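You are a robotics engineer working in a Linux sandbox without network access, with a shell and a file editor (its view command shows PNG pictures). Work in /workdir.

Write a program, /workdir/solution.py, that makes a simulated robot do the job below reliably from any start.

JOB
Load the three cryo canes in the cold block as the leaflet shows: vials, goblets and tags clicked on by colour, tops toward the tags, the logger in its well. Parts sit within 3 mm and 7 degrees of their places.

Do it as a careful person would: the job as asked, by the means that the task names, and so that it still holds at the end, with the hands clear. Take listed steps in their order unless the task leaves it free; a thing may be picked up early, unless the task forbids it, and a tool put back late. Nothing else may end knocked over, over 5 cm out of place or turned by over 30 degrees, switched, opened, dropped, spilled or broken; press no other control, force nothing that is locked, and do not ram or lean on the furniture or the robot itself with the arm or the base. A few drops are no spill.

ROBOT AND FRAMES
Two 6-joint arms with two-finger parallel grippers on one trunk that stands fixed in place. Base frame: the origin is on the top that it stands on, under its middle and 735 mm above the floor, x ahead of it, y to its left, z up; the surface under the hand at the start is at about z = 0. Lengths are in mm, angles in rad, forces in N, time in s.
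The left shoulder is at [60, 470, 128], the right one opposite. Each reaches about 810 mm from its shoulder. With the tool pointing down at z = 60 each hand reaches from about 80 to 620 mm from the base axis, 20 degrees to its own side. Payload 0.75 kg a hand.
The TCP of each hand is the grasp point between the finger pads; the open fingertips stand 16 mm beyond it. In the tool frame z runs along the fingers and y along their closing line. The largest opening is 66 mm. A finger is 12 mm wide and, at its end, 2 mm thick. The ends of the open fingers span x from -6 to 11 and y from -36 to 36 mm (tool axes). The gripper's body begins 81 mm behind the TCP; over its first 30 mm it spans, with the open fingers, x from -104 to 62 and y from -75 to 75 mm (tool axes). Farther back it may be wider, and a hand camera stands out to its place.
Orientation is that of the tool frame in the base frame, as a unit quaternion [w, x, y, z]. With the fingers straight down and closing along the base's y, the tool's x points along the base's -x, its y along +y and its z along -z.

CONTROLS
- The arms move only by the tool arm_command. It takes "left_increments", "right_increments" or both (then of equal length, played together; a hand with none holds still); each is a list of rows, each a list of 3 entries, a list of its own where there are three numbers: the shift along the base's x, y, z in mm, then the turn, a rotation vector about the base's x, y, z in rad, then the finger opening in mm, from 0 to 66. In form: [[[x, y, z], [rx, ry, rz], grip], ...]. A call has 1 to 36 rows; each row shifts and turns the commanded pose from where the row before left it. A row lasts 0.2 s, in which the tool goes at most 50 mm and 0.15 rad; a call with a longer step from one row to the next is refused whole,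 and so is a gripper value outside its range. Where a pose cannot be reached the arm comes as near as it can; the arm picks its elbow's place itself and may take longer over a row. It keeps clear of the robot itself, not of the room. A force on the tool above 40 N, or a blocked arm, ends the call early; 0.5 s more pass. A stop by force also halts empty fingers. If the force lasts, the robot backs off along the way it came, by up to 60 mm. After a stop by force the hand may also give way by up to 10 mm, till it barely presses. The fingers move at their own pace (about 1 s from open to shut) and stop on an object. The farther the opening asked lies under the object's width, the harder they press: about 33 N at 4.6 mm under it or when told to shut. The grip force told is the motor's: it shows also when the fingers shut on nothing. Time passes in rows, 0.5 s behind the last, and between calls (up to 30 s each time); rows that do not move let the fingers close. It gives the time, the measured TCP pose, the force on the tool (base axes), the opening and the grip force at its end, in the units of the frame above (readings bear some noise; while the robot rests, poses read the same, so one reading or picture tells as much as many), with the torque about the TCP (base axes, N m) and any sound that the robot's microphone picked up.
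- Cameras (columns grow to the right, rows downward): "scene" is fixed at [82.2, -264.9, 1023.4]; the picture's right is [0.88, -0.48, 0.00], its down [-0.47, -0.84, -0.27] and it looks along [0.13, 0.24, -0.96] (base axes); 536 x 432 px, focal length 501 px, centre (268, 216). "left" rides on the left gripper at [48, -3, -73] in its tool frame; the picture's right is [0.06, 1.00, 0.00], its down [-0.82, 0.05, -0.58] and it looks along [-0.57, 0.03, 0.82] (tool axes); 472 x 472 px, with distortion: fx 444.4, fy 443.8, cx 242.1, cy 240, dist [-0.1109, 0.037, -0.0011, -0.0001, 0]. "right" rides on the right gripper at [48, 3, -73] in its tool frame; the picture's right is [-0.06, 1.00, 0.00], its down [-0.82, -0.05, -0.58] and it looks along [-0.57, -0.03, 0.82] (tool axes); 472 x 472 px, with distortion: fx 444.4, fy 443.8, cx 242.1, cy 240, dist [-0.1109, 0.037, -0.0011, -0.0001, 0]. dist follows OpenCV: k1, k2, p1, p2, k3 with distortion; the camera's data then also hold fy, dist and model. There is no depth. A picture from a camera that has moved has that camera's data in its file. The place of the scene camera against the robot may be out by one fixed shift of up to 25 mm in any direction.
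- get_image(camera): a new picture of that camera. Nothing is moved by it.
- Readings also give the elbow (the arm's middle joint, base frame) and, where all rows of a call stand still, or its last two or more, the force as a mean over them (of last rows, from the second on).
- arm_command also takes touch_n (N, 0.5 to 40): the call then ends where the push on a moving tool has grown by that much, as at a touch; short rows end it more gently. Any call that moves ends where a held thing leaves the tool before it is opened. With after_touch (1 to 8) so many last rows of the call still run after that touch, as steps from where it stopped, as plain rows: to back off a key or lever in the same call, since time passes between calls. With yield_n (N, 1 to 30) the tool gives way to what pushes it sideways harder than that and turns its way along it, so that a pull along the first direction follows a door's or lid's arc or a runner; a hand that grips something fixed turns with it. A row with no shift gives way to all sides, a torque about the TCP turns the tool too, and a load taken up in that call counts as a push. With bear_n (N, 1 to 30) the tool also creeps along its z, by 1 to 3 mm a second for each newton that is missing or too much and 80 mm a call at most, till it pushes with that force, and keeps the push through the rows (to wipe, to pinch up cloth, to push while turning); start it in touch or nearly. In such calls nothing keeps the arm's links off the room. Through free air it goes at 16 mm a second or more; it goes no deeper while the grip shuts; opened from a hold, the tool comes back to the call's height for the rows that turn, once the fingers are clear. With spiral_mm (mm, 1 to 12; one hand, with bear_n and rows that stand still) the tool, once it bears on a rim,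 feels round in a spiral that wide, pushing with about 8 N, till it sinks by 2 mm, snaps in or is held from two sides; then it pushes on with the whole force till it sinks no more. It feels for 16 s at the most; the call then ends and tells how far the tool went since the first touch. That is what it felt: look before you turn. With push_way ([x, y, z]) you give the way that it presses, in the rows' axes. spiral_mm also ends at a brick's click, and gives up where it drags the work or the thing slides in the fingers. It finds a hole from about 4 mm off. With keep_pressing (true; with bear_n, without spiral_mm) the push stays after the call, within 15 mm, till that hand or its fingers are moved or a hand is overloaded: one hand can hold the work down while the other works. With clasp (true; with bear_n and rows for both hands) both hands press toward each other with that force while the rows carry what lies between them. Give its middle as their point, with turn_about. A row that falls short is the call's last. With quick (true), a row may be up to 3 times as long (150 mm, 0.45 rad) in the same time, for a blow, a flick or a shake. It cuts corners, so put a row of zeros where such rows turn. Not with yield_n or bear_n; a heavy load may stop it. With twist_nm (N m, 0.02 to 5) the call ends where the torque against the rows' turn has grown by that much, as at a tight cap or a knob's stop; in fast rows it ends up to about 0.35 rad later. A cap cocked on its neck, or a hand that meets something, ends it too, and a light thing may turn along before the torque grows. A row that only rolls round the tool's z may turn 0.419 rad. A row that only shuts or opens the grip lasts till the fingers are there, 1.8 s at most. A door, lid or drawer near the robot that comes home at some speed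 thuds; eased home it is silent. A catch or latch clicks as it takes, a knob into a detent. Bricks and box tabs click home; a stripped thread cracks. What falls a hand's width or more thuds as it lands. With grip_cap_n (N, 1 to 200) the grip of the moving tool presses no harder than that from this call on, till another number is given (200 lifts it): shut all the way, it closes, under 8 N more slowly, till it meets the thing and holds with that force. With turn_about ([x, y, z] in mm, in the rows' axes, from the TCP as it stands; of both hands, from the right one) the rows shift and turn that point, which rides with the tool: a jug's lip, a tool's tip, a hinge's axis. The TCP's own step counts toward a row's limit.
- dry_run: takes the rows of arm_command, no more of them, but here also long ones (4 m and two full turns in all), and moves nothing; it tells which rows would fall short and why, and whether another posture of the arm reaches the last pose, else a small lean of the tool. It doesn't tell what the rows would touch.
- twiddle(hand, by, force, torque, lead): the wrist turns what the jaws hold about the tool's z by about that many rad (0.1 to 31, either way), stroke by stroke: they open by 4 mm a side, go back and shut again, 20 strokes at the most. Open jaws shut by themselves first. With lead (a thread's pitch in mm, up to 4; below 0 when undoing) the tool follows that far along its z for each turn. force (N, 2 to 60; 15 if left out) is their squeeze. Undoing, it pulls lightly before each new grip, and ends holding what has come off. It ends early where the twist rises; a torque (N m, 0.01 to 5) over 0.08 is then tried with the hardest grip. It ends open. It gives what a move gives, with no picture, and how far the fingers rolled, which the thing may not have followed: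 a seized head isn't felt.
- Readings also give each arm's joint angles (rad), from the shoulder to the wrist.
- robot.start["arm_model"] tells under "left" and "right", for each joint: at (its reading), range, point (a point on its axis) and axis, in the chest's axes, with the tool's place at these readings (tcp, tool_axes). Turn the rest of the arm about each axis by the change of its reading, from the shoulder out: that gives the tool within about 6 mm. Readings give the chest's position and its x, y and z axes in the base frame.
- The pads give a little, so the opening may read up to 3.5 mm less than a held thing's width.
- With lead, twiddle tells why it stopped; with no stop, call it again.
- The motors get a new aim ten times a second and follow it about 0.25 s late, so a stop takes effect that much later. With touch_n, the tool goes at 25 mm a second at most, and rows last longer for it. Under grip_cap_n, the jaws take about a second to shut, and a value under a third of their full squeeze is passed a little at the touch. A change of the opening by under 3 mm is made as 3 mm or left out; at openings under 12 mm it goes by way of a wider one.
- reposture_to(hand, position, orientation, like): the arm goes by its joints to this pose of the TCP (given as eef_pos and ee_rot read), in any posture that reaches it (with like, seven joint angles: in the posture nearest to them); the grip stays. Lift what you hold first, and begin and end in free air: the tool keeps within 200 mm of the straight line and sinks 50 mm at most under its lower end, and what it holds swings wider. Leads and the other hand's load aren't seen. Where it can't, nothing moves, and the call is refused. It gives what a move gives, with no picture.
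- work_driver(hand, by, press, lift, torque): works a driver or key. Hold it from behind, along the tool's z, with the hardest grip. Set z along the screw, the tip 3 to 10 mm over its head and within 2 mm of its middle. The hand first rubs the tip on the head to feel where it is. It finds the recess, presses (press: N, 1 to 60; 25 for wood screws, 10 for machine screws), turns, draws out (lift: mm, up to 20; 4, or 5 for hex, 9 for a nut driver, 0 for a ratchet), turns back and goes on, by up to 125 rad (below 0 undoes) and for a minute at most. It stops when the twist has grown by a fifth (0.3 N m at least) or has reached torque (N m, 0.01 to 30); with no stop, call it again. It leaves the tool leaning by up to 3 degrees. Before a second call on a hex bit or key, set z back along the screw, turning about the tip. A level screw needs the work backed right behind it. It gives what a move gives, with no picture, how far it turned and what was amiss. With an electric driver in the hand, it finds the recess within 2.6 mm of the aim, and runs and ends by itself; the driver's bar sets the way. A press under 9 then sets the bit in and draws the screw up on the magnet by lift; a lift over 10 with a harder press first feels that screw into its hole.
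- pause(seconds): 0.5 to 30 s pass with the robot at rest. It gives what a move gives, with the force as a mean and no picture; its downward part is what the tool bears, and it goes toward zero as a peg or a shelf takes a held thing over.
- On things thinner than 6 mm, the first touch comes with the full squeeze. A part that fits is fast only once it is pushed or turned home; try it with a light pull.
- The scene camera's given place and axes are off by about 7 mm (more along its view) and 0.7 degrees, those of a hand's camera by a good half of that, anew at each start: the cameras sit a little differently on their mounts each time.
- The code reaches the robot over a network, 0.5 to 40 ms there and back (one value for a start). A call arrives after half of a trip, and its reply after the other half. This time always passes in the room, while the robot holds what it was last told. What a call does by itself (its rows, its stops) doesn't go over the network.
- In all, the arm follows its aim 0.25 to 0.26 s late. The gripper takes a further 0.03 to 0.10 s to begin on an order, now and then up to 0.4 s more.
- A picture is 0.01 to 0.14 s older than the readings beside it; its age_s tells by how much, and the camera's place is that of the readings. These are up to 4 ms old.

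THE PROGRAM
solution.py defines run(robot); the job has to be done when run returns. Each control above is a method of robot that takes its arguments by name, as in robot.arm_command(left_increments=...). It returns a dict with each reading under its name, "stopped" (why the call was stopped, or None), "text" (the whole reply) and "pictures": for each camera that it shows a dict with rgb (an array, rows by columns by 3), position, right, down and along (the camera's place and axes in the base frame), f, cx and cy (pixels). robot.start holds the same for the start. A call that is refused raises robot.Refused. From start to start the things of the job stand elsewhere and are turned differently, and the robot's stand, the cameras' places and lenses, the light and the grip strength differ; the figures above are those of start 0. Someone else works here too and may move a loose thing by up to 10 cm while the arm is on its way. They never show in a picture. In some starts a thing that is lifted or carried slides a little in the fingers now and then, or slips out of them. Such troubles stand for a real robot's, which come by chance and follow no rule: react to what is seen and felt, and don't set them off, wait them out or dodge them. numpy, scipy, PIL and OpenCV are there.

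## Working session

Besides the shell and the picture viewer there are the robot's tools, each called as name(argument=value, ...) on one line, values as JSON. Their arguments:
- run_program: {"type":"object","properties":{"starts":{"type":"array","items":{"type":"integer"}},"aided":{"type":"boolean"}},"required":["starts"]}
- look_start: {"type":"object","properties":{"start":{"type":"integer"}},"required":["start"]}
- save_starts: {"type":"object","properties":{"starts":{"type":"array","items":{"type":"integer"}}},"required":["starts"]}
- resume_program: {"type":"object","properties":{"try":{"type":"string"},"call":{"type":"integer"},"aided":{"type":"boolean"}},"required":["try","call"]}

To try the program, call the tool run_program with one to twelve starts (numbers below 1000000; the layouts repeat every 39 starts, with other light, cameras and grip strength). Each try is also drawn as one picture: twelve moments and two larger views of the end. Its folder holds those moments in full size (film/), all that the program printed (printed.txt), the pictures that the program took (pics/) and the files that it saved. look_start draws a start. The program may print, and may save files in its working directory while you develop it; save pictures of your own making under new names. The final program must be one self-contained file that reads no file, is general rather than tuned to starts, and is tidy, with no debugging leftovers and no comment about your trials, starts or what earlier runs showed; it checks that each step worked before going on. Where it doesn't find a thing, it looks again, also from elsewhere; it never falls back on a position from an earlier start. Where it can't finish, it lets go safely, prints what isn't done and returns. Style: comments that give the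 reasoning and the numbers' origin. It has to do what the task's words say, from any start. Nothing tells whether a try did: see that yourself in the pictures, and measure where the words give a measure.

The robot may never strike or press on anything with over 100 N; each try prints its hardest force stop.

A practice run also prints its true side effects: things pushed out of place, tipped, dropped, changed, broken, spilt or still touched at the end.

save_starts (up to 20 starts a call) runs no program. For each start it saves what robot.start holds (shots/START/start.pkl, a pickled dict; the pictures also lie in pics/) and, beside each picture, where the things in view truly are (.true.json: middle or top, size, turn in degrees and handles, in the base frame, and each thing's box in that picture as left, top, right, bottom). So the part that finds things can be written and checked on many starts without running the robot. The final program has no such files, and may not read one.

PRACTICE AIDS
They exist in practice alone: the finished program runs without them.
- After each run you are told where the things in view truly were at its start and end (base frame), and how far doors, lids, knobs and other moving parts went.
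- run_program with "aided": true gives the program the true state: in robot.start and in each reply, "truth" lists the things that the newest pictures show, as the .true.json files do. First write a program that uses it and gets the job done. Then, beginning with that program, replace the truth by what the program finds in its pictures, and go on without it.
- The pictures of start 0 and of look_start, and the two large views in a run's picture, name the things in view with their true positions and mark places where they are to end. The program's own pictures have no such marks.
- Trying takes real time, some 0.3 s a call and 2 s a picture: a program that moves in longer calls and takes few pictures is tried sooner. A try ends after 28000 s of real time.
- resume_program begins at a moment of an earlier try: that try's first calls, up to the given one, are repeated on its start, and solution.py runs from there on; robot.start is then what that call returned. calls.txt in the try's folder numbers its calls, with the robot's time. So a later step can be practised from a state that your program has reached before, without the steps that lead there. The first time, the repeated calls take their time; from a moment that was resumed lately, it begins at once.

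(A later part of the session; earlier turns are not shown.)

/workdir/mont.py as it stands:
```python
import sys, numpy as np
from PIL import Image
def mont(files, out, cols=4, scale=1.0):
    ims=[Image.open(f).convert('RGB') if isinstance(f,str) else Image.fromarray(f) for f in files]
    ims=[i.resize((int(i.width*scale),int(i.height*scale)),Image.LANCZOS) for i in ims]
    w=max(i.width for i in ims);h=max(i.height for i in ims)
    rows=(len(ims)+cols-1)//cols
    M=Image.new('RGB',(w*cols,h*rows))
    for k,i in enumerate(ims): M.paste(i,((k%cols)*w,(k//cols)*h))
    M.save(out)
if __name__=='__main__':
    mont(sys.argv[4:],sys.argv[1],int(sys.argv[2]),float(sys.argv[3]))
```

View /workdir/v/c.png

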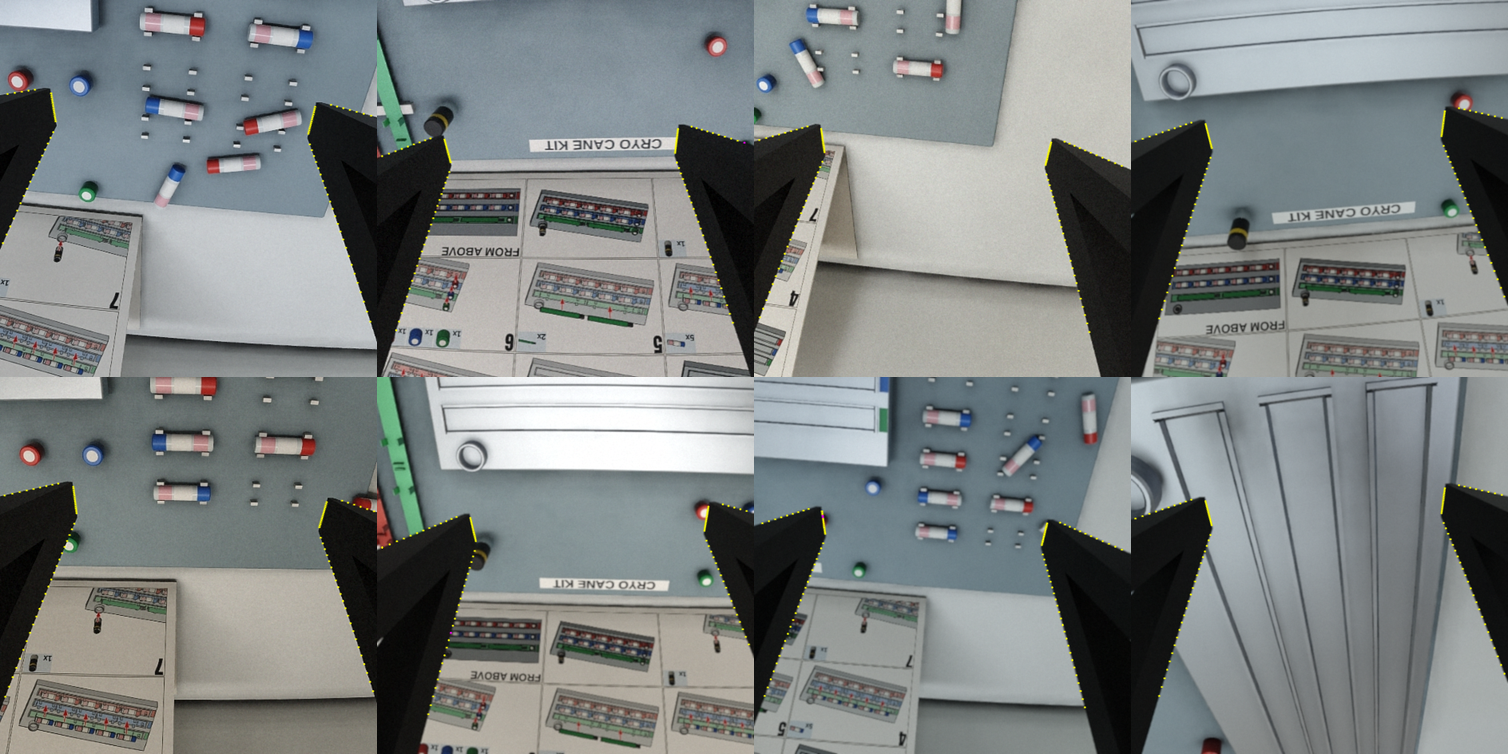

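```bash
cd /workdir; ls; ls dev runs; wc -l dev/*.py; cat dev/base.py
```

```text
dev
mont.py
pics
runs
shots
solution.py
start0
util.py
v
dev:
Es.pkl
Ts.pkl
ba.pkl
ba.py
base.py
e1.py
fing.py
kit.py
show.py
stub.py
t1.py
t2.py
t3.py
vis.py

runs:
002_start1
004_start1
005_start1
006_start1
007_start1
   59 dev/ba.py
   61 dev/base.py
   33 dev/e1.py
   45 dev/fing.py
   38 dev/kit.py
    5 dev/show.py
   16 dev/stub.py
   11 dev/t1.py
   10 dev/t2.py
   16 dev/t3.py
  210 dev/vis.py
  504 total
import numpy as np, pickle, time
from scipy.spatial.transform import Rotation as Rot
np.set_printoptions(precision=2,suppress=True,linewidth=170)
SIDE={'left':-1.,'right':1.}
UP,OFF,FORE,HAND=300.,59.55,300.,199.7
def rz(a): c,s=np.cos(a),np.sin(a); return np.array([[c,-s,0],[s,c,0],[0,0,1.]])
def ry(a): c,s=np.cos(a),np.sin(a); return np.array([[c,0,s],[0,1.,0],[-s,0,c]])
def rx(a): c,s=np.cos(a),np.sin(a); return np.array([[1.,0,0],[0,c,-s],[0,s,c]])
def mk(R,p): T=np.eye(4);T[:3,:3]=R;T[:3,3]=p;return T
def q2R(q): return Rot.from_quat([q[1],q[2],q[3],q[0]]).as_matrix()
def fk(h,q):
    s=SIDE[h]; p=np.array([60,-470*s,128.])
    R=rz(s*q[0])@ry(q[1]); p=p+R@[OFF,0,UP]
    R=R@ry(q[2]); p=p+R@[0,0,FORE]
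    R=R@rz(s*q[3])@ry(q[4])@rz(s*q[5])
    return mk(R,p+R@[0,0,HAND])
def ik(h,T):
    s=SIDE[h]; w=T[:3,3]-HAND*T[:3,2]-[60,-470*s,128.]
    az=np.arctan2(w[1],w[0]); r=np.hypot(w[0],w[1]); d=np.hypot(r,w[2]); U=np.hypot(UP,OFF); a0=np.arctan2(OFF,UP)
    c=(d*d-U*U-FORE**2)/(2*U*FORE)
    if abs(c)>1: return None
    b=np.arccos(c)
    q2=np.arctan2(r,w[2])-np.arctan2(FORE*np.sin(b),U+FORE*np.cos(b))-a0; q3=b+a0
    M=(rz(az)@ry(q2+q3)).T@T[:3,:3]
    return np.array([s*az,q2,q3,s*np.arctan2(M[1,2],M[0,2]),np.arccos(np.clip(M[2,2],-1,1)),s*np.arctan2(M[2,1],-M[2,0])])
def pose(p,yaw=0,pitch=0,roll=0):
    return mk(rz(np.radians(yaw))@ry(np.pi-np.radians(pitch))@rx(np.radians(roll)),p)
def readT(r,h): return mk(q2R(r[h+'_ee_rot']),r[h+'_eef_pos'])
def readq(r,h): return np.delete(np.array(r[h+'_joint angles']),2)
class Rig:
    def __init__(s,robot):
        s.r=robot; s.last=robot.start; s.log=[]
        s.cmd={h:readT(robot.start,h) for h in SIDE}; s.g={h:66 for h in SIDE}
        s.log.append(dict(kind='start',r=robot.start))
    def go(s,h,T,g=None,v=35,hold=2,**kw):
        if g is not None: s.g[h]=g
        q=ik(h,T); assert q is not None and abs(q[5])<3.05 and q[4]<2.19,(h,T,q)
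        C=s.cmd[h]; d=T[:3,3]-C[:3,3]; rv=Rot.from_matrix(T[:3,:3]@C[:3,:3].T).as_rotvec()
        q0=ik(h,C)
        if q0 is not None and (np.linalg.norm(d)>60 or np.linalg.norm(rv)>.5):
            n=int(np.ceil(max(np.linalg.norm(d)/v,np.abs(q-q0).sum()/.14)))
            P=[fk(h,q0+(q-q0)*k/n) for k in range(n+1)]
            for k in range(n+1): P[k][2,3]=max(P[k][2,3],C[2,3]+d[2]*k/n)
            P[0]=C;P[-1]=T
            rows=[[list(b[:3,3]-a[:3,3]),list(Rot.from_matrix(b[:3,:3]@a[:3,:3].T).as_rotvec()),s.g[h]] for a,b in zip(P,P[1:])]
            if max(np.linalg.norm(r[0]) for r in rows)>49: return s.go(h,T,g,v*.7,hold,**kw)
        else:
            n=int(max(1,np.ceil(np.linalg.norm(d)/v),np.ceil(np.linalg.norm(rv)/.12)))
            rows=[[list(d/n),list(rv/n),s.g[h]]]*n
        rows=rows+[[[0,0,0],[0,0,0],s.g[h]]]*hold
        while rows:
            r=s.r.arm_command(**{h+'_increments':rows[:36]},**kw); rows=rows[36:]
        s.cmd[h]=T.copy(); s.last=r
        s.log.append(dict(kind='move',h=h,cmd=T.copy(),r=r,kw=kw))
        extra=[l for l in r['text'].split('\n') if not l.startswith(('left_','right_','clock','chest','left j','right j'))]
        print(len(s.log)-1,h,T[:3,3],'err',np.array(r[h+'_eef_pos'])-T[:3,3],'dq',1000*(readq(r,h)-q),'F',r.get(h+'_mean force',r[h+'_contact_force']),'g',r[h+'_opening'],r['stopped'] or '',extra or '')
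        return r
    def pic(s,h):
        r=s.r.get_image(camera=h); s.log.append(dict(kind='pic',h=h,r=s.last,pic=r['pictures'][h],truth=r.get('truth'),cmd=s.cmd.get(h)))
        return r['pictures'][h]
    def save(s): pickle.dump(s.log,open('log.pkl','wb'))
```

```bash
cd /workdir; cat dev/vis.py; cat dev/kit.py; cat dev/fing.py
```

```text
import numpy as np, cv2
from scipy.spatial.transform import Rotation as Rot
from scipy.ndimage import gaussian_filter1d, maximum_filter1d
from base import *

def inv(T): return mk(T[:3,:3].T,-T[:3,:3].T@T[:3,3])
def apply(T,P): return np.asarray(P,float)@T[:3,:3].T+T[:3,3]
def nudge(T,d): return mk(Rot.from_rotvec(d[3:]).as_matrix()@T[:3,:3],T[:3,3]+d[:3])
def gap(A,B): return np.r_[A[:3,3]-B[:3,3],Rot.from_matrix(A[:3,:3]@B[:3,:3].T).as_rotvec()]

class Picture:
    def __init__(s,d):
        s.d=d; s.rgb=d['rgb']; s.h,s.w=s.rgb.shape[:2]
        s.f=np.array([d['f'],d.get('fy',d['f'])]); s.c=np.array([d['cx'],d['cy']])-.5
        s.dist=np.array(d.get('dist',np.zeros(5)),float)
        u,_,vt=np.linalg.svd(np.stack([d['right'],d['down'],d['along']],1))
        s.given=mk(u@vt,d['position']); s.T=s.given.copy()
        s.img=cv2.GaussianBlur(s.rgb.astype(np.float32),(0,0),.7)
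        s.hidden=np.zeros((s.h,s.w),bool)
    def project(s,P):
        c=(np.asarray(P,float)-s.T[:3,3])@s.T[:3,:3]
        z=np.maximum(c[...,2],1e-3); x=np.clip(c[...,0]/z,-1.2,1.2); y=np.clip(c[...,1]/z,-1.2,1.2)
        k1,k2,p1,p2,_=s.dist; r2=x*x+y*y; g=1+k1*r2+k2*r2*r2
        return np.stack([x*g+2*p1*x*y+p2*(r2+2*x*x),y*g+p1*(r2+2*y*y)+2*p2*x*y],-1)*s.f+s.c
    def rays(s,uv):
        K=np.array([[s.f[0],0,s.c[0]],[0,s.f[1],s.c[1]],[0,0,1]])
        xy=cv2.undistortPoints(np.asarray(uv,float).reshape(-1,1,2),K,s.dist)[:,0]
        d=np.c_[xy,np.ones(len(xy))]@s.T[:3,:3].T
        return d/np.linalg.norm(d,axis=1)[:,None]
    def on_plane(s,uv,z):
        d=s.rays(uv); return s.T[:3,3]+d*((z-s.T[2,3])/np.minimum(d[:,2],-1e-3))[:,None]
    def inside(s,uv,m=3):
        ok=(uv[...,0]>m)&(uv[...,0]<s.w-1-m)&(uv[...,1]>m)&(uv[...,1]<s.h-1-m)
        return ok&~s.hidden[np.clip(uv[...,1],0,s.h-1).round().astype(int),np.clip(uv[...,0],0,s.w-1).round().astype(int)]
    def sample(s,uv):
        uv=uv.astype(np.float32); return cv2.remap(s.img,uv[...,0],uv[...,1],cv2.INTER_LINEAR,borderMode=cv2.BORDER_REPLICATE)
    def hide_fingers(s):
        dark=(s.img.max(2)<42).astype(np.uint8)
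        dark=cv2.morphologyEx(dark,cv2.MORPH_OPEN,np.ones((5,5),np.uint8))
        n,lab,st,_=cv2.connectedComponentsWithStats(dark)
        keep=st[:,4]>4000; keep[0]=False
        s.hidden=cv2.dilate(keep[lab].astype(np.uint8),np.ones((9,9),np.uint8))>0

# material: (top colour, side colour)
PALETTE={'table':((185,185,182),(185,185,182)),'mat':((112,130,138),(70,85,92)),'steel':((160,163,168),(90,98,108)),
 'hole':((70,72,80),(70,72,80)),'white':((205,205,202),(140,140,138)),
 'red':((190,75,68),(120,25,22)),'blue':((80,125,190),(22,50,125)),'green':((80,165,110),(20,90,45)),
 'redc':((175,35,30),(150,28,24)),'bluec':((30,70,160),(24,55,135)),'greenc':((30,125,55),(22,100,42)),
 'tube':((190,192,190),(175,178,176)),'pink':((200,150,160),(185,135,145)),'black':((35,35,36),(22,22,22)),'yellow':((160,135,30),(150,125,25))}
MAT={k:i for i,k in enumerate(PALETTE)}; COL=np.array(list(PALETTE.values()),float)

def box(mat,x0,x1,y0,y1,z0,z1,top=None):
    u0,u1,v0,v1=top or (x0,x1,y0,y1)
    x0,x1,u0,u1=(x0,x1,u0,u1) if x0<x1 else (x1,x0,u1,u0)
    y0,y1,v0,v1=(y0,y1,v0,v1) if y0<y1 else (y1,y0,v1,v0)
    return mat,np.array([[x0,y0,z0],[x1,y0,z0],[x1,y1,z0],[x0,y1,z0],[u0,v0,z1],[u1,v0,z1],[u1,v1,z1],[u0,v1,z1]],float)
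BOX_EDGES=[(i,(i+1)%4) for i in range(4)]+[(4+i,4+(i+1)%4) for i in range(4)]+[(i,i+4) for i in range(4)]
class Shape:
    def __init__(s,boxes=(),cyls=(),step=2.5,counts=None):
        s.bm=np.array([MAT[b[0]] for b in boxes],int); s.cyls=list(cyls); s.step=step
        V=np.array([b[1] for b in boxes]).reshape(-1,8,3)
        n=np.cross(V[:,[1,2,3,0]]-V[:,:4],V[:,4:]-V[:,:4]); n/=np.linalg.norm(n,axis=2)[...,None]
        s.n=np.concatenate([n,np.tile([[0,0,-1.],[0,0,1]],(len(V),1,1))],1); s.d=(s.n*V[:,[0,1,2,3,0,4]]).sum(2)
        s.lo,s.hi=V.min(1),V.max(1)
        P,T,L=[],[],[]; s.counts=[]; it=iter(counts or [])
        def cnt(n):
            n=next(it) if counts else n; s.counts.append(n); return n
        for v in V:
            for i,j in BOX_EDGES:
                ln=np.linalg.norm(v[j]-v[i]); n=cnt(0 if ln<2.4 else int(np.ceil(ln/(step*(1 if ln<40 else 2)))))
                if n: P.append(v[i]+(np.arange(n)[:,None]+.5)/n*(v[j]-v[i])); T.append(np.tile((v[j]-v[i])/ln,(n,1))); L.append(np.full(n,ln))
        for m,x,y,z0,z1,r in s.cyls:
            n=cnt(int(max(12,2*np.pi*r/step*2))); a=np.arange(n)*2*np.pi/n
            for z in(z0,z1):
                P.append(np.c_[x+r*np.cos(a),y+r*np.sin(a),np.full(n,z)]); T.append(np.c_[-np.sin(a),np.cos(a),np.zeros(n)]); L.append(np.full(n,r))
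        s.nsil=[cnt(int((c[4]-c[3])/step*2)) for c in s.cyls]
        s.P,s.T,s.L=np.concatenate(P),np.concatenate(T),np.concatenate(L)
    def edges(s,eye):
        P,T,L=[s.P],[s.T],[s.L]
        for (m,x,y,z0,z1,r),n in zip(s.cyls,s.nsil):
            d=np.hypot(eye[0]-x,eye[1]-y)
            for sg in(-1,1):
                a=np.arctan2(eye[1]-y,eye[0]-x)+sg*np.arccos(min(r/d,1))
                P.append(np.c_[np.full(n,x+r*np.cos(a)),np.full(n,y+r*np.sin(a)),z0+(np.arange(n)+.5)*(z1-z0)/max(n,1)]); T.append(np.tile([0,0,1.],(n,1))); L.append(np.full(n,z1-z0))
        return np.concatenate(P),np.concatenate(T),np.concatenate(L)
    def cast(s,o,d):
        N=len(d); t=np.full(N,np.inf); m=np.zeros(N,int); nrm=np.zeros((N,3)); ar=np.arange(N)
        d=np.where(np.abs(d)<1e-9,1e-9,d)
        if len(s.lo):
            mid,rad=(s.lo+s.hi)/2-o,np.linalg.norm(s.hi-s.lo,axis=1)/2
            i,k=np.nonzero((mid**2).sum(1)-(d@mid.T)**2<rad**2)
            den=np.einsum('nfc,nc->nf',s.n[k],d[i]); den[np.abs(den)<1e-9]=1e-9; tt=(s.d-s.n@o)[k]/den
            near=np.where(den<0,tt,-np.inf); f=near.argmax(1); t0=near.max(1)
            hit=np.flatnonzero((t0>0)&(t0<np.where(den>0,tt,np.inf).min(1))); hit=hit[np.argsort(-t0[hit])]
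            t[i[hit]]=t0[hit]; m[i[hit]]=s.bm[k[hit]]; nrm[i[hit]]=s.n[k[hit],f[hit]]
        for mat,x,y,z0,z1,r in s.cyls:
            e=o[:2]-[x,y]; A=(d[:,:2]**2).sum(1); B=d[:,:2]@e; D=B*B-A*(e@e-r*r); q=np.sqrt(np.maximum(D,0))
            s0,s1=(-B-q)/A,(-B+q)/A; za,zb=(z0-o[2])/d[:,2],(z1-o[2])/d[:,2]
            c0,c1=np.minimum(za,zb),np.maximum(za,zb); t0=np.maximum(s0,c0)
            hit=(D>0)&(t0<np.minimum(s1,c1))&(t0>0)&(t0<t)
            if hit.any():
                t[hit]=t0[hit]; m[hit]=MAT[mat]
                side=np.c_[(e+d[hit,:2]*t0[hit,None])/r,np.zeros(hit.sum())]
                nrm[hit]=np.where((s0>c0)[hit,None],side,np.c_[np.zeros((hit.sum(),2)),-np.sign(d[hit,2])])
        return t,m,nrm

class Body:
    def __init__(s,shape,T=None,cov=None): s.shape=shape; s.T=np.eye(4) if T is None else T.copy(); s.cov=cov

def cast(pic,bodies,uv):
    d=pic.rays(uv); o=pic.T[:3,3]
    t=np.where(d[:,2]<0,-o[2]/np.minimum(d[:,2],-1e-6),1e6); m=np.full(len(d),MAT['table']); n=np.tile([0,0,1.],(len(d),1)); who=np.full(len(d),-1)
    for i,b in enumerate(bodies):
        tb,mb,nb=b.shape.cast(apply(inv(b.T),o),d@b.T[:3,:3]); k=tb<t
        t[k]=tb[k]; m[k]=mb[k]; n[k]=nb[k]@b.T[:3,:3].T; who[k]=i
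    return t,m,n,who

def outline(pic,bodies,use=None,min_len=0):
    """Visible edge samples."""
    eye=pic.T[:3,3]; P,T,W,I=[],[],[],[]
    for i,b in enumerate(bodies):
        if use is not None and i not in use: continue
        p,t,l=b.shape.edges(apply(inv(b.T),eye)); k=np.flatnonzero(l>=min_len)
        P.append(apply(b.T,p[k])); T.append(t[k]@b.T[:3,:3].T); W.append(np.full(len(k),i)); I.append(k)
    P,T,W,I=map(np.concatenate,(P,T,W,I))
    uv=pic.project(P); k=pic.inside(uv)&((P-eye)@pic.T[:3,2]>20)
    P,T,W,I,uv=P[k],T[k],W[k],I[k],uv[k]
    if not len(P): return None
    tg=pic.project(P+.1*T)-uv; ln=np.linalg.norm(tg,axis=1)+1e-9; n=np.c_[-tg[:,1],tg[:,0]]/ln[:,None]
    t,m,nr,who=cast(pic,bodies,np.r_[uv-.6*n,uv+.6*n]); N=len(P); dist=np.linalg.norm(P-eye,axis=1)
    t0,_,_,_=cast(pic,bodies,uv)
    up=(nr[:,2]>.9)[:,None]*1.; col=COL[m,0]*up+COL[m,1]*(1-up); d=col[N:]-col[:N]
    lum=d.mean(1,keepdims=True); chroma=d-lum; cs=np.linalg.norm(chroma,axis=1)
    same=m[:N]==m[N:]
    filt=np.where(((cs>25)&~same)[:,None],chroma+.1*lum,d)
    signed=same|(cs>25)|(np.abs(lum[:,0])>60)
    k=(t0>dist-.5)&(np.linalg.norm(d,axis=1)>20)&((who[:N]==W)|(who[N:]==W))&(ln>.04*pic.f[0]/dist)
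    filt/=np.linalg.norm(filt,axis=1)[:,None]+1e-9
    if not k.any(): return None
    return dict(P=P[k],T=T[k],who=W[k],idx=I[k],filt=filt[k],signed=signed[k],ma=m[:N][k],mb=m[N:][k],sgn=np.ones(k.sum()))

def profiles(pic,E,reach):
    """Edge strength along each sample's normal, and how that offset changes with the point's place."""
    P=E['P']; uv=pic.project(P); tg=pic.project(P+.1*E['T'])-uv; tg/=np.linalg.norm(tg,axis=1)[:,None]+1e-9
    n=np.c_[-tg[:,1],tg[:,0]]; g=np.stack([((pic.project(P+.1*e)-uv)*n).sum(1)*10 for e in np.eye(3)],1)
    s=np.arange(-reach-1,reach+1.01,.5); X=uv[:,None]+s[None,:,None]*n[:,None]
    v=sum(pic.sample(X+k*tg[:,None]) for k in(-1.5,0,1.5))/3
    v=np.einsum('nsc,nc->ns',v,E['filt']); S=(v[:,4:]-v[:,:-4])/2
    S=np.where(E['signed'][:,None],S,np.abs(S)*.8); S[~pic.inside(X[:,2:-2],1)]=0
    return uv,n,g,S

def peaks(S,reach):
    a,b,c=S[:,:-2],S[:,1:-1],S[:,2:]; pk=(b>=a)&(b>c)&(b>2.)
    pos=np.arange(1,S.shape[1]-1)*.5-reach+.5*np.clip(.5*(a-c)/np.minimum(a-2*b+c,-1e-6),-.5,.5)
    return pos,np.where(pk,b/(b+6),0)

def fit(pic,bodies,cam_cov=None,use=None,wide=False,rng=np.random.default_rng(0),sigma=1.0):
    free=[i for i,b in enumerate(bodies) if b.cov is not None and (use is None or i in use)]
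    owners=([pic] if cam_cov is not None else [])+[bodies[i] for i in free]
    covs=([cam_cov] if cam_cov is not None else [])+[bodies[i].cov for i in free]
    from scipy.linalg import block_diag
    C=block_diag(*covs); Lc=np.linalg.cholesky(C+1e-12*np.eye(len(C))); T0=[o.T.copy() for o in owners]
    z=np.zeros(len(C))
    def place(z):
        for k,o in enumerate(owners): o.T=nudge(T0[k],(Lc@z)[6*k:6*k+6])
    def jac(E,g):
        cols=[]
        if cam_cov is not None: cols.append(-np.c_[g,np.cross(E['P']-pic.T[:3,3],g)])
        for i in free: cols.append(np.c_[g,np.cross(E['P']-bodies[i].T[:3,3],g)]*(E['who']==i)[:,None])
        return np.hstack(cols)@Lc
    for rnd,(reach,ml) in enumerate(([(70,18),(30,18)] if wide else [])+[(14,0),(5,0),(3,0)]):
        E=outline(pic,bodies,use,ml)
        if E is None: return None
        uv,n,g,S=profiles(pic,E,reach); J=jac(E,g); pos,w=peaks(S,reach); dz=np.zeros(len(z))
        if reach>10:
            dz=search(J,w,reach,z,rng,1. if rnd==0 else .4)
        for width in (2.,1.5,1.,1.,.7,.7)[(2 if reach<4 else 0):]:
            r=pos-(J@dz)[:,None]; k=(w*np.exp(-.5*(r/(1.5*width))**2)).argmax(1); ar=np.arange(len(k))
            wt=w[ar,k]/(1+(r[ar,k]/width)**2)**2/sigma**2
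            H=J.T@(J*wt[:,None])+np.eye(len(z)); dz=np.linalg.solve(H,J.T@(wt*pos[ar,k])-z)
        z=z+dz; place(z)
    res=pos[ar,k]-J@dz; good=(w[ar,k]>0)&(np.abs(res)<1.2)
    E.update(uv=uv,n=n,g=g,off=pos[ar,k],wt=wt,good=good,res=res,cov=Lc@np.linalg.inv(H)@Lc.T,z=z,score=good.mean())
    return E

def search(J,w,reach,z,rng,spread):
    """Annealed sampling for the shift that lays most model edges on picture edges."""
    k=rng.permutation(len(J))[:500]; J=J[k]; w=w[k]; ar=np.arange(len(J))*w.shape[1]
    pop=np.zeros((1,len(z))); H=J.T@J/len(J); lam,V=np.linalg.eigh(H); lam=np.maximum(lam,1e-9)
    for it,px in enumerate(np.geomspace(reach/2,.8,9)):
        blur=max(1.,px/3); M=gaussian_filter1d(maximum_filter1d(w,int(2*blur)*2+1,axis=1),2*blur,axis=1)
        M=M-.5*M.mean(1,keepdims=True); M[:,0]=M[:,-1]=0
        sd=np.minimum(spread*(1.2 if it==0 else .5),px/np.sqrt(lam))
        cand=np.r_[pop,pop[rng.integers(len(pop),size=2500 if it<2 else 800)]]; cand[len(pop):]+=(rng.standard_normal((len(cand)-len(pop),len(z)))*sd)@V.T
        idx=np.clip(np.rint((cand@J.T+reach)*2-1),0,w.shape[1]-1).astype(np.int32)
        sc=M.ravel()[idx+ar].mean(1)-.002*((cand+z)**2).sum(1)
        pop=cand[np.argsort(-sc)[:40 if it<5 else 10]]
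    return pop[0]

def iso(mm,deg): return np.diag([mm**2]*3+[np.radians(deg)**2]*3)
def overlay(pic,E,s=2,flip=True,label=None):
    im=cv2.resize(pic.rgb,None,fx=s,fy=s,interpolation=cv2.INTER_CUBIC)
    for E in (E if isinstance(E,list) else [E]):
      if E is not None:
        uv=E['uv']+((E['off']-E['res'])[:,None]*E['n']) if 'uv' in E else pic.project(E['P'])
        for p,g in zip(uv,E.get('good',np.ones(len(uv),bool))):
            cv2.circle(im,tuple(int(x) for x in ((p+.5)*s-.5)*16),10 if s<2 else 16,(255,255,0) if g else (255,0,255),-1,cv2.LINE_AA,4)
    im=im[::-1,::-1].copy() if flip else im
    if label is not None: cv2.putText(im,str(label),(5,25),0,.8,(0,255,255),2)
    return im
from vis import *
P0=dict(bc=1.4,mc=1.,bx0=183,bx1=323,by0=-140,by1=180,bz=30,l0=205,lp=36,lb=8.9,lt=10.1,lo=12.2,rh=2,ly0=-125.5,ly1=165.5,et=1.,eo=3.5,eh=3,
 wx=308,wy=-105,wr=12.6,wi=10,wh=12,mx0=170,mx1=480,my0=-360,my1=400,ky0=171,ky1=179,kw=11,
 ra=235,rb=415,rlw=4,ry0=-285,ry1=-165,
 ct=1.5,cw=8.5,s0=98,sp=53,pd=17.5,pw=3,pi=6.9,pk=10,pt=8,ph=12,db=24.5,dt=26,dh=5,dl=5,sx=136,sr=2.85,sh=9.6,
 g0=60,g1=-69,gd=40,gb=60,gt=61,go=61.6,gi=6.9,gw=8.5,
 cy0=235,cy1=315,cx0=230,cp=42,cd=18,cl=3,ci=7,co=9.7,ch=6.5)
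def kit_shape(p,counts=None):
    g=type('o',(),p); B=[box('mat',g.mx0,g.mx1,g.my0,g.my1,0,8-g.mc),box('steel',g.bx0,g.bx1,g.by0,g.by1,8,g.bz-g.bc),box('steel',g.bx0,g.bx1,g.by0,g.by1,g.bz-g.bc,g.bz,(g.bx0+g.bc,g.bx1-g.bc,g.by0+g.bc,g.by1-g.bc)),
       box('mat',g.mx0,g.mx1,g.my0,g.my1,8-g.mc,8,(g.mx0+g.mc,g.mx1-g.mc,g.my0+g.mc,g.my1-g.mc))]
    for i,c in enumerate(('redc','bluec','greenc')):
        x=g.l0+g.lp*i; z=g.bz-.01
        for a in(-1,1):
            B.append(box('steel',x+a*g.lb,x+a*g.lo,g.ly0-g.et,g.ly1+g.et,z,z+g.rh,(x+a*g.lt,x+a*g.lo,g.ly0-g.et,g.ly1+g.et)))
            y=g.ly1 if a>0 else g.ly0
            B.append(box('steel',x-g.lo,x+g.lo,y,y+a*g.eo,z,z+g.eh,(x-g.lo,x+g.lo,y+a*g.et,y+a*g.eo)))
        B.append(box(c,x-g.kw,x+g.kw,g.ky0,g.ky1,g.bz,g.bz+.5))
    for x in(g.ra,g.rb): B.append(box('white',x-g.rlw,x+g.rlw,g.ry0,g.ry1,8,16))
    for i in range(5):
        for y in(g.cy0,g.cy1):
            for a in(-1,1):
                for b in(-1,1):
                    x=g.cx0+g.cp*i; B.append(box('white',x+b*g.ci,x+b*g.co,y+a*g.cd-g.cl,y+a*g.cd+g.cl,8,8+g.ch))
    return Shape(B,[('steel',g.wx,g.wy,g.bz,g.bz+g.wh,g.wr),('hole',g.wx,g.wy,g.bz+g.wh-.1,g.bz+g.wh+.01,g.wi)],counts=counts)
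def cane_shape(c,p,counts=None):
    g=type('o',(),p); B=[box(c,-145,145,-g.cw,g.cw,0,g.ct)]
    seats=[g.g0,g.g1] if c=='green' else [g.s0-g.sp*i for i in range(5)]
    pd,db,dt,do,pi,w=(g.gd,g.gb,g.gt,g.go,g.gi,g.gw) if c=='green' else (g.pd,g.db,g.dt,g.sp/2,g.pi,g.cw)
    for x in seats:
        for a in(-1,1):
            x0,x1=x+a*pd-g.pw,x+a*pd+g.pw
            for b in(-1,1):
                B+=[box(c,x0,x1,b*pi,b*w,g.ct-.01,g.pk),box(c,x0,x1,b*pi,b*w,g.pk,g.ph,(x0,x1,b*(g.pt+w-g.cw),b*w))]
            B.append(box(c,x+a*db,x+a*do,-g.dl,g.dl,g.ct-.01,g.dh,(x+a*dt,x+a*do,-g.dl,g.dl)))
    return Shape(B,[(c,g.sx,0,g.ct,g.sh,g.sr)],counts=counts)
def world(p,counts=None,dy=0):
    c=counts or [None]*4
    return [Body(kit_shape(p,c[0]),mk(np.eye(3),[0,dy,0]))]+[Body(cane_shape(n,p,c[i+1]),mk(np.eye(3),[325,y+dy,16])) for i,(n,y) in enumerate((('red',-225),('blue',-265),('green',-185)))]
import sys; sys.path[:0]=['/workdir','/workdir/dev']
from kit import *
from mont import mont
F0=dict(xa=6,xb=-6,y0=0,z0=16,t=1.5,bx=-.2,by=.04,cx=.2,cy=.45)
def fedges(f,op):
    g=type('o',(),f); P=[];T=[]
    for s in(-1,1):
        y=op/2+g.y0; A=np.array([g.xa,s*y,g.z0]); Bc=np.array([g.xb,s*y,g.z0]); C=A+[0,s*g.t,0]
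        for a,b,u in((C+30*np.array([g.cx,s*g.cy,-1]),C,np.linspace(0,.93,16)),(A,Bc,np.linspace(.12,.88,16)),(Bc,Bc+45*np.array([g.bx,s*g.by,-1]),np.linspace(.05,1,24))):
            P.append(a+u[:,None]*(b-a)); T.append(np.tile(s*(b-a)/np.linalg.norm(b-a),(len(u),1)))
    P=np.concatenate(P);T=np.concatenate(T)
    return dict(P=P,T=T,filt=np.ones_like(P)/3**.5,signed=np.ones(len(P),bool),who=np.zeros(len(P),int))
if __name__=='__main__':
    import vis
    L=pickle.load(open('runs/007_start1/log.pkl','rb'))
    groups=[]
    for s in range(40):
        d=pickle.load(open(f'shots/{s}/start.pkl','rb'))
        for h in SIDE: groups.append((h,[(Picture(d['pictures'][h]),d[h+'_opening'])],inv(readT(d,h))@Picture(d['pictures'][h]).given))
    groups.append(('right',[(Picture(L[i]['pic']),L[i]['r']['right_opening']) for i in (51,53,55,57)],inv(readT(L[51]['r'],'right'))@Picture(L[51]['pic']).given))
    M={}
    for h in SIDE:
        Ms=[g[2] for g in groups if g[0]==h]; M[h]=mk(Rot.from_matrix([m[:3,:3] for m in Ms]).mean().as_matrix(),np.mean([m[:3,3] for m in Ms],0))
        print(h,M[h].round(4).tolist(),np.std([gap(m,M[h]) for m in Ms],0)*[1,1,1,57,57,57])
    f=dict(F0); keys=list(f); C=iso(2.5,.4)
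    for it in range(7):
        H=np.eye(len(keys))*1e-2; b=np.zeros(len(keys)); D=[]; sc=[]; ims=[]
        for gi,(h,pl,_) in enumerate(groups):
            pic,op=pl[0]; pic.T=M[h].copy()
            def ol(pic,*a,op=op):
                E=fedges(f,op); k=pic.inside(pic.project(E['P'])); E={a:v[k] for a,v in E.items()}; E['k']=k; return E
            vis.outline=ol; E=fit(pic,[],C,wide=True); T=pic.T; sc.append(E['score']); d=gap(T,M[h]); D.append(d)
            if gi<7 or gi==80: ims.append(overlay(pic,E,1,False))
            if E['score']<.3: continue
            A=np.linalg.inv(C); Bm=0; bc=-A@d; Hp=0; bp=0
            for pic,op in pl:
                pic.T=T; E=ol(pic,op=op); R=10 if it<3 else 4
                uv,n,g,S=profiles(pic,E,R); pos,w=peaks(S,R); k=(w*np.exp(-.5*(pos/(R*.7))**2)).argmax(1); ar=np.arange(len(k)); r=pos[ar,k]; wt=w[ar,k]/(1+(r/(R*.4))**2)*(10 if gi==80 else 1)
                Jp=np.stack([((fedges({**f,a:f[a]+1e-3},op)['P'][E['k']]-E['P'])*g).sum(1)*1e3 for a in keys],1); Jc=-np.c_[g,np.cross(E['P']-T[:3,3],g)]
                A=A+Jc.T@(Jc*wt[:,None]); Bm=Bm+Jc.T@(Jp*wt[:,None]); bc=bc+Jc.T@(wt*r); Hp=Hp+Jp.T@(Jp*wt[:,None]); bp=bp+Jp.T@(wt*r)
            K=np.linalg.solve(A,Bm); H+=Hp-Bm.T@K; b+=bp-K.T@bc
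        for k,v in zip(keys,np.linalg.solve(H,b)): f[k]+=v
        D=np.array(D)*[1,1,1,57,57,57]; print(np.mean(sc).round(2),np.min(sc).round(2),' '.join(f'{k}={v:.3f}' for k,v in f.items()))
    print(np.sqrt(np.diag(np.linalg.inv(H))),D[:80:2].mean(0),D[1:80:2].mean(0),D.std(0),np.abs(D).max(0),D[2:4],D[80],np.sort(sc)[:8])
    mont(ims,'v/c.png',4,.8)
```

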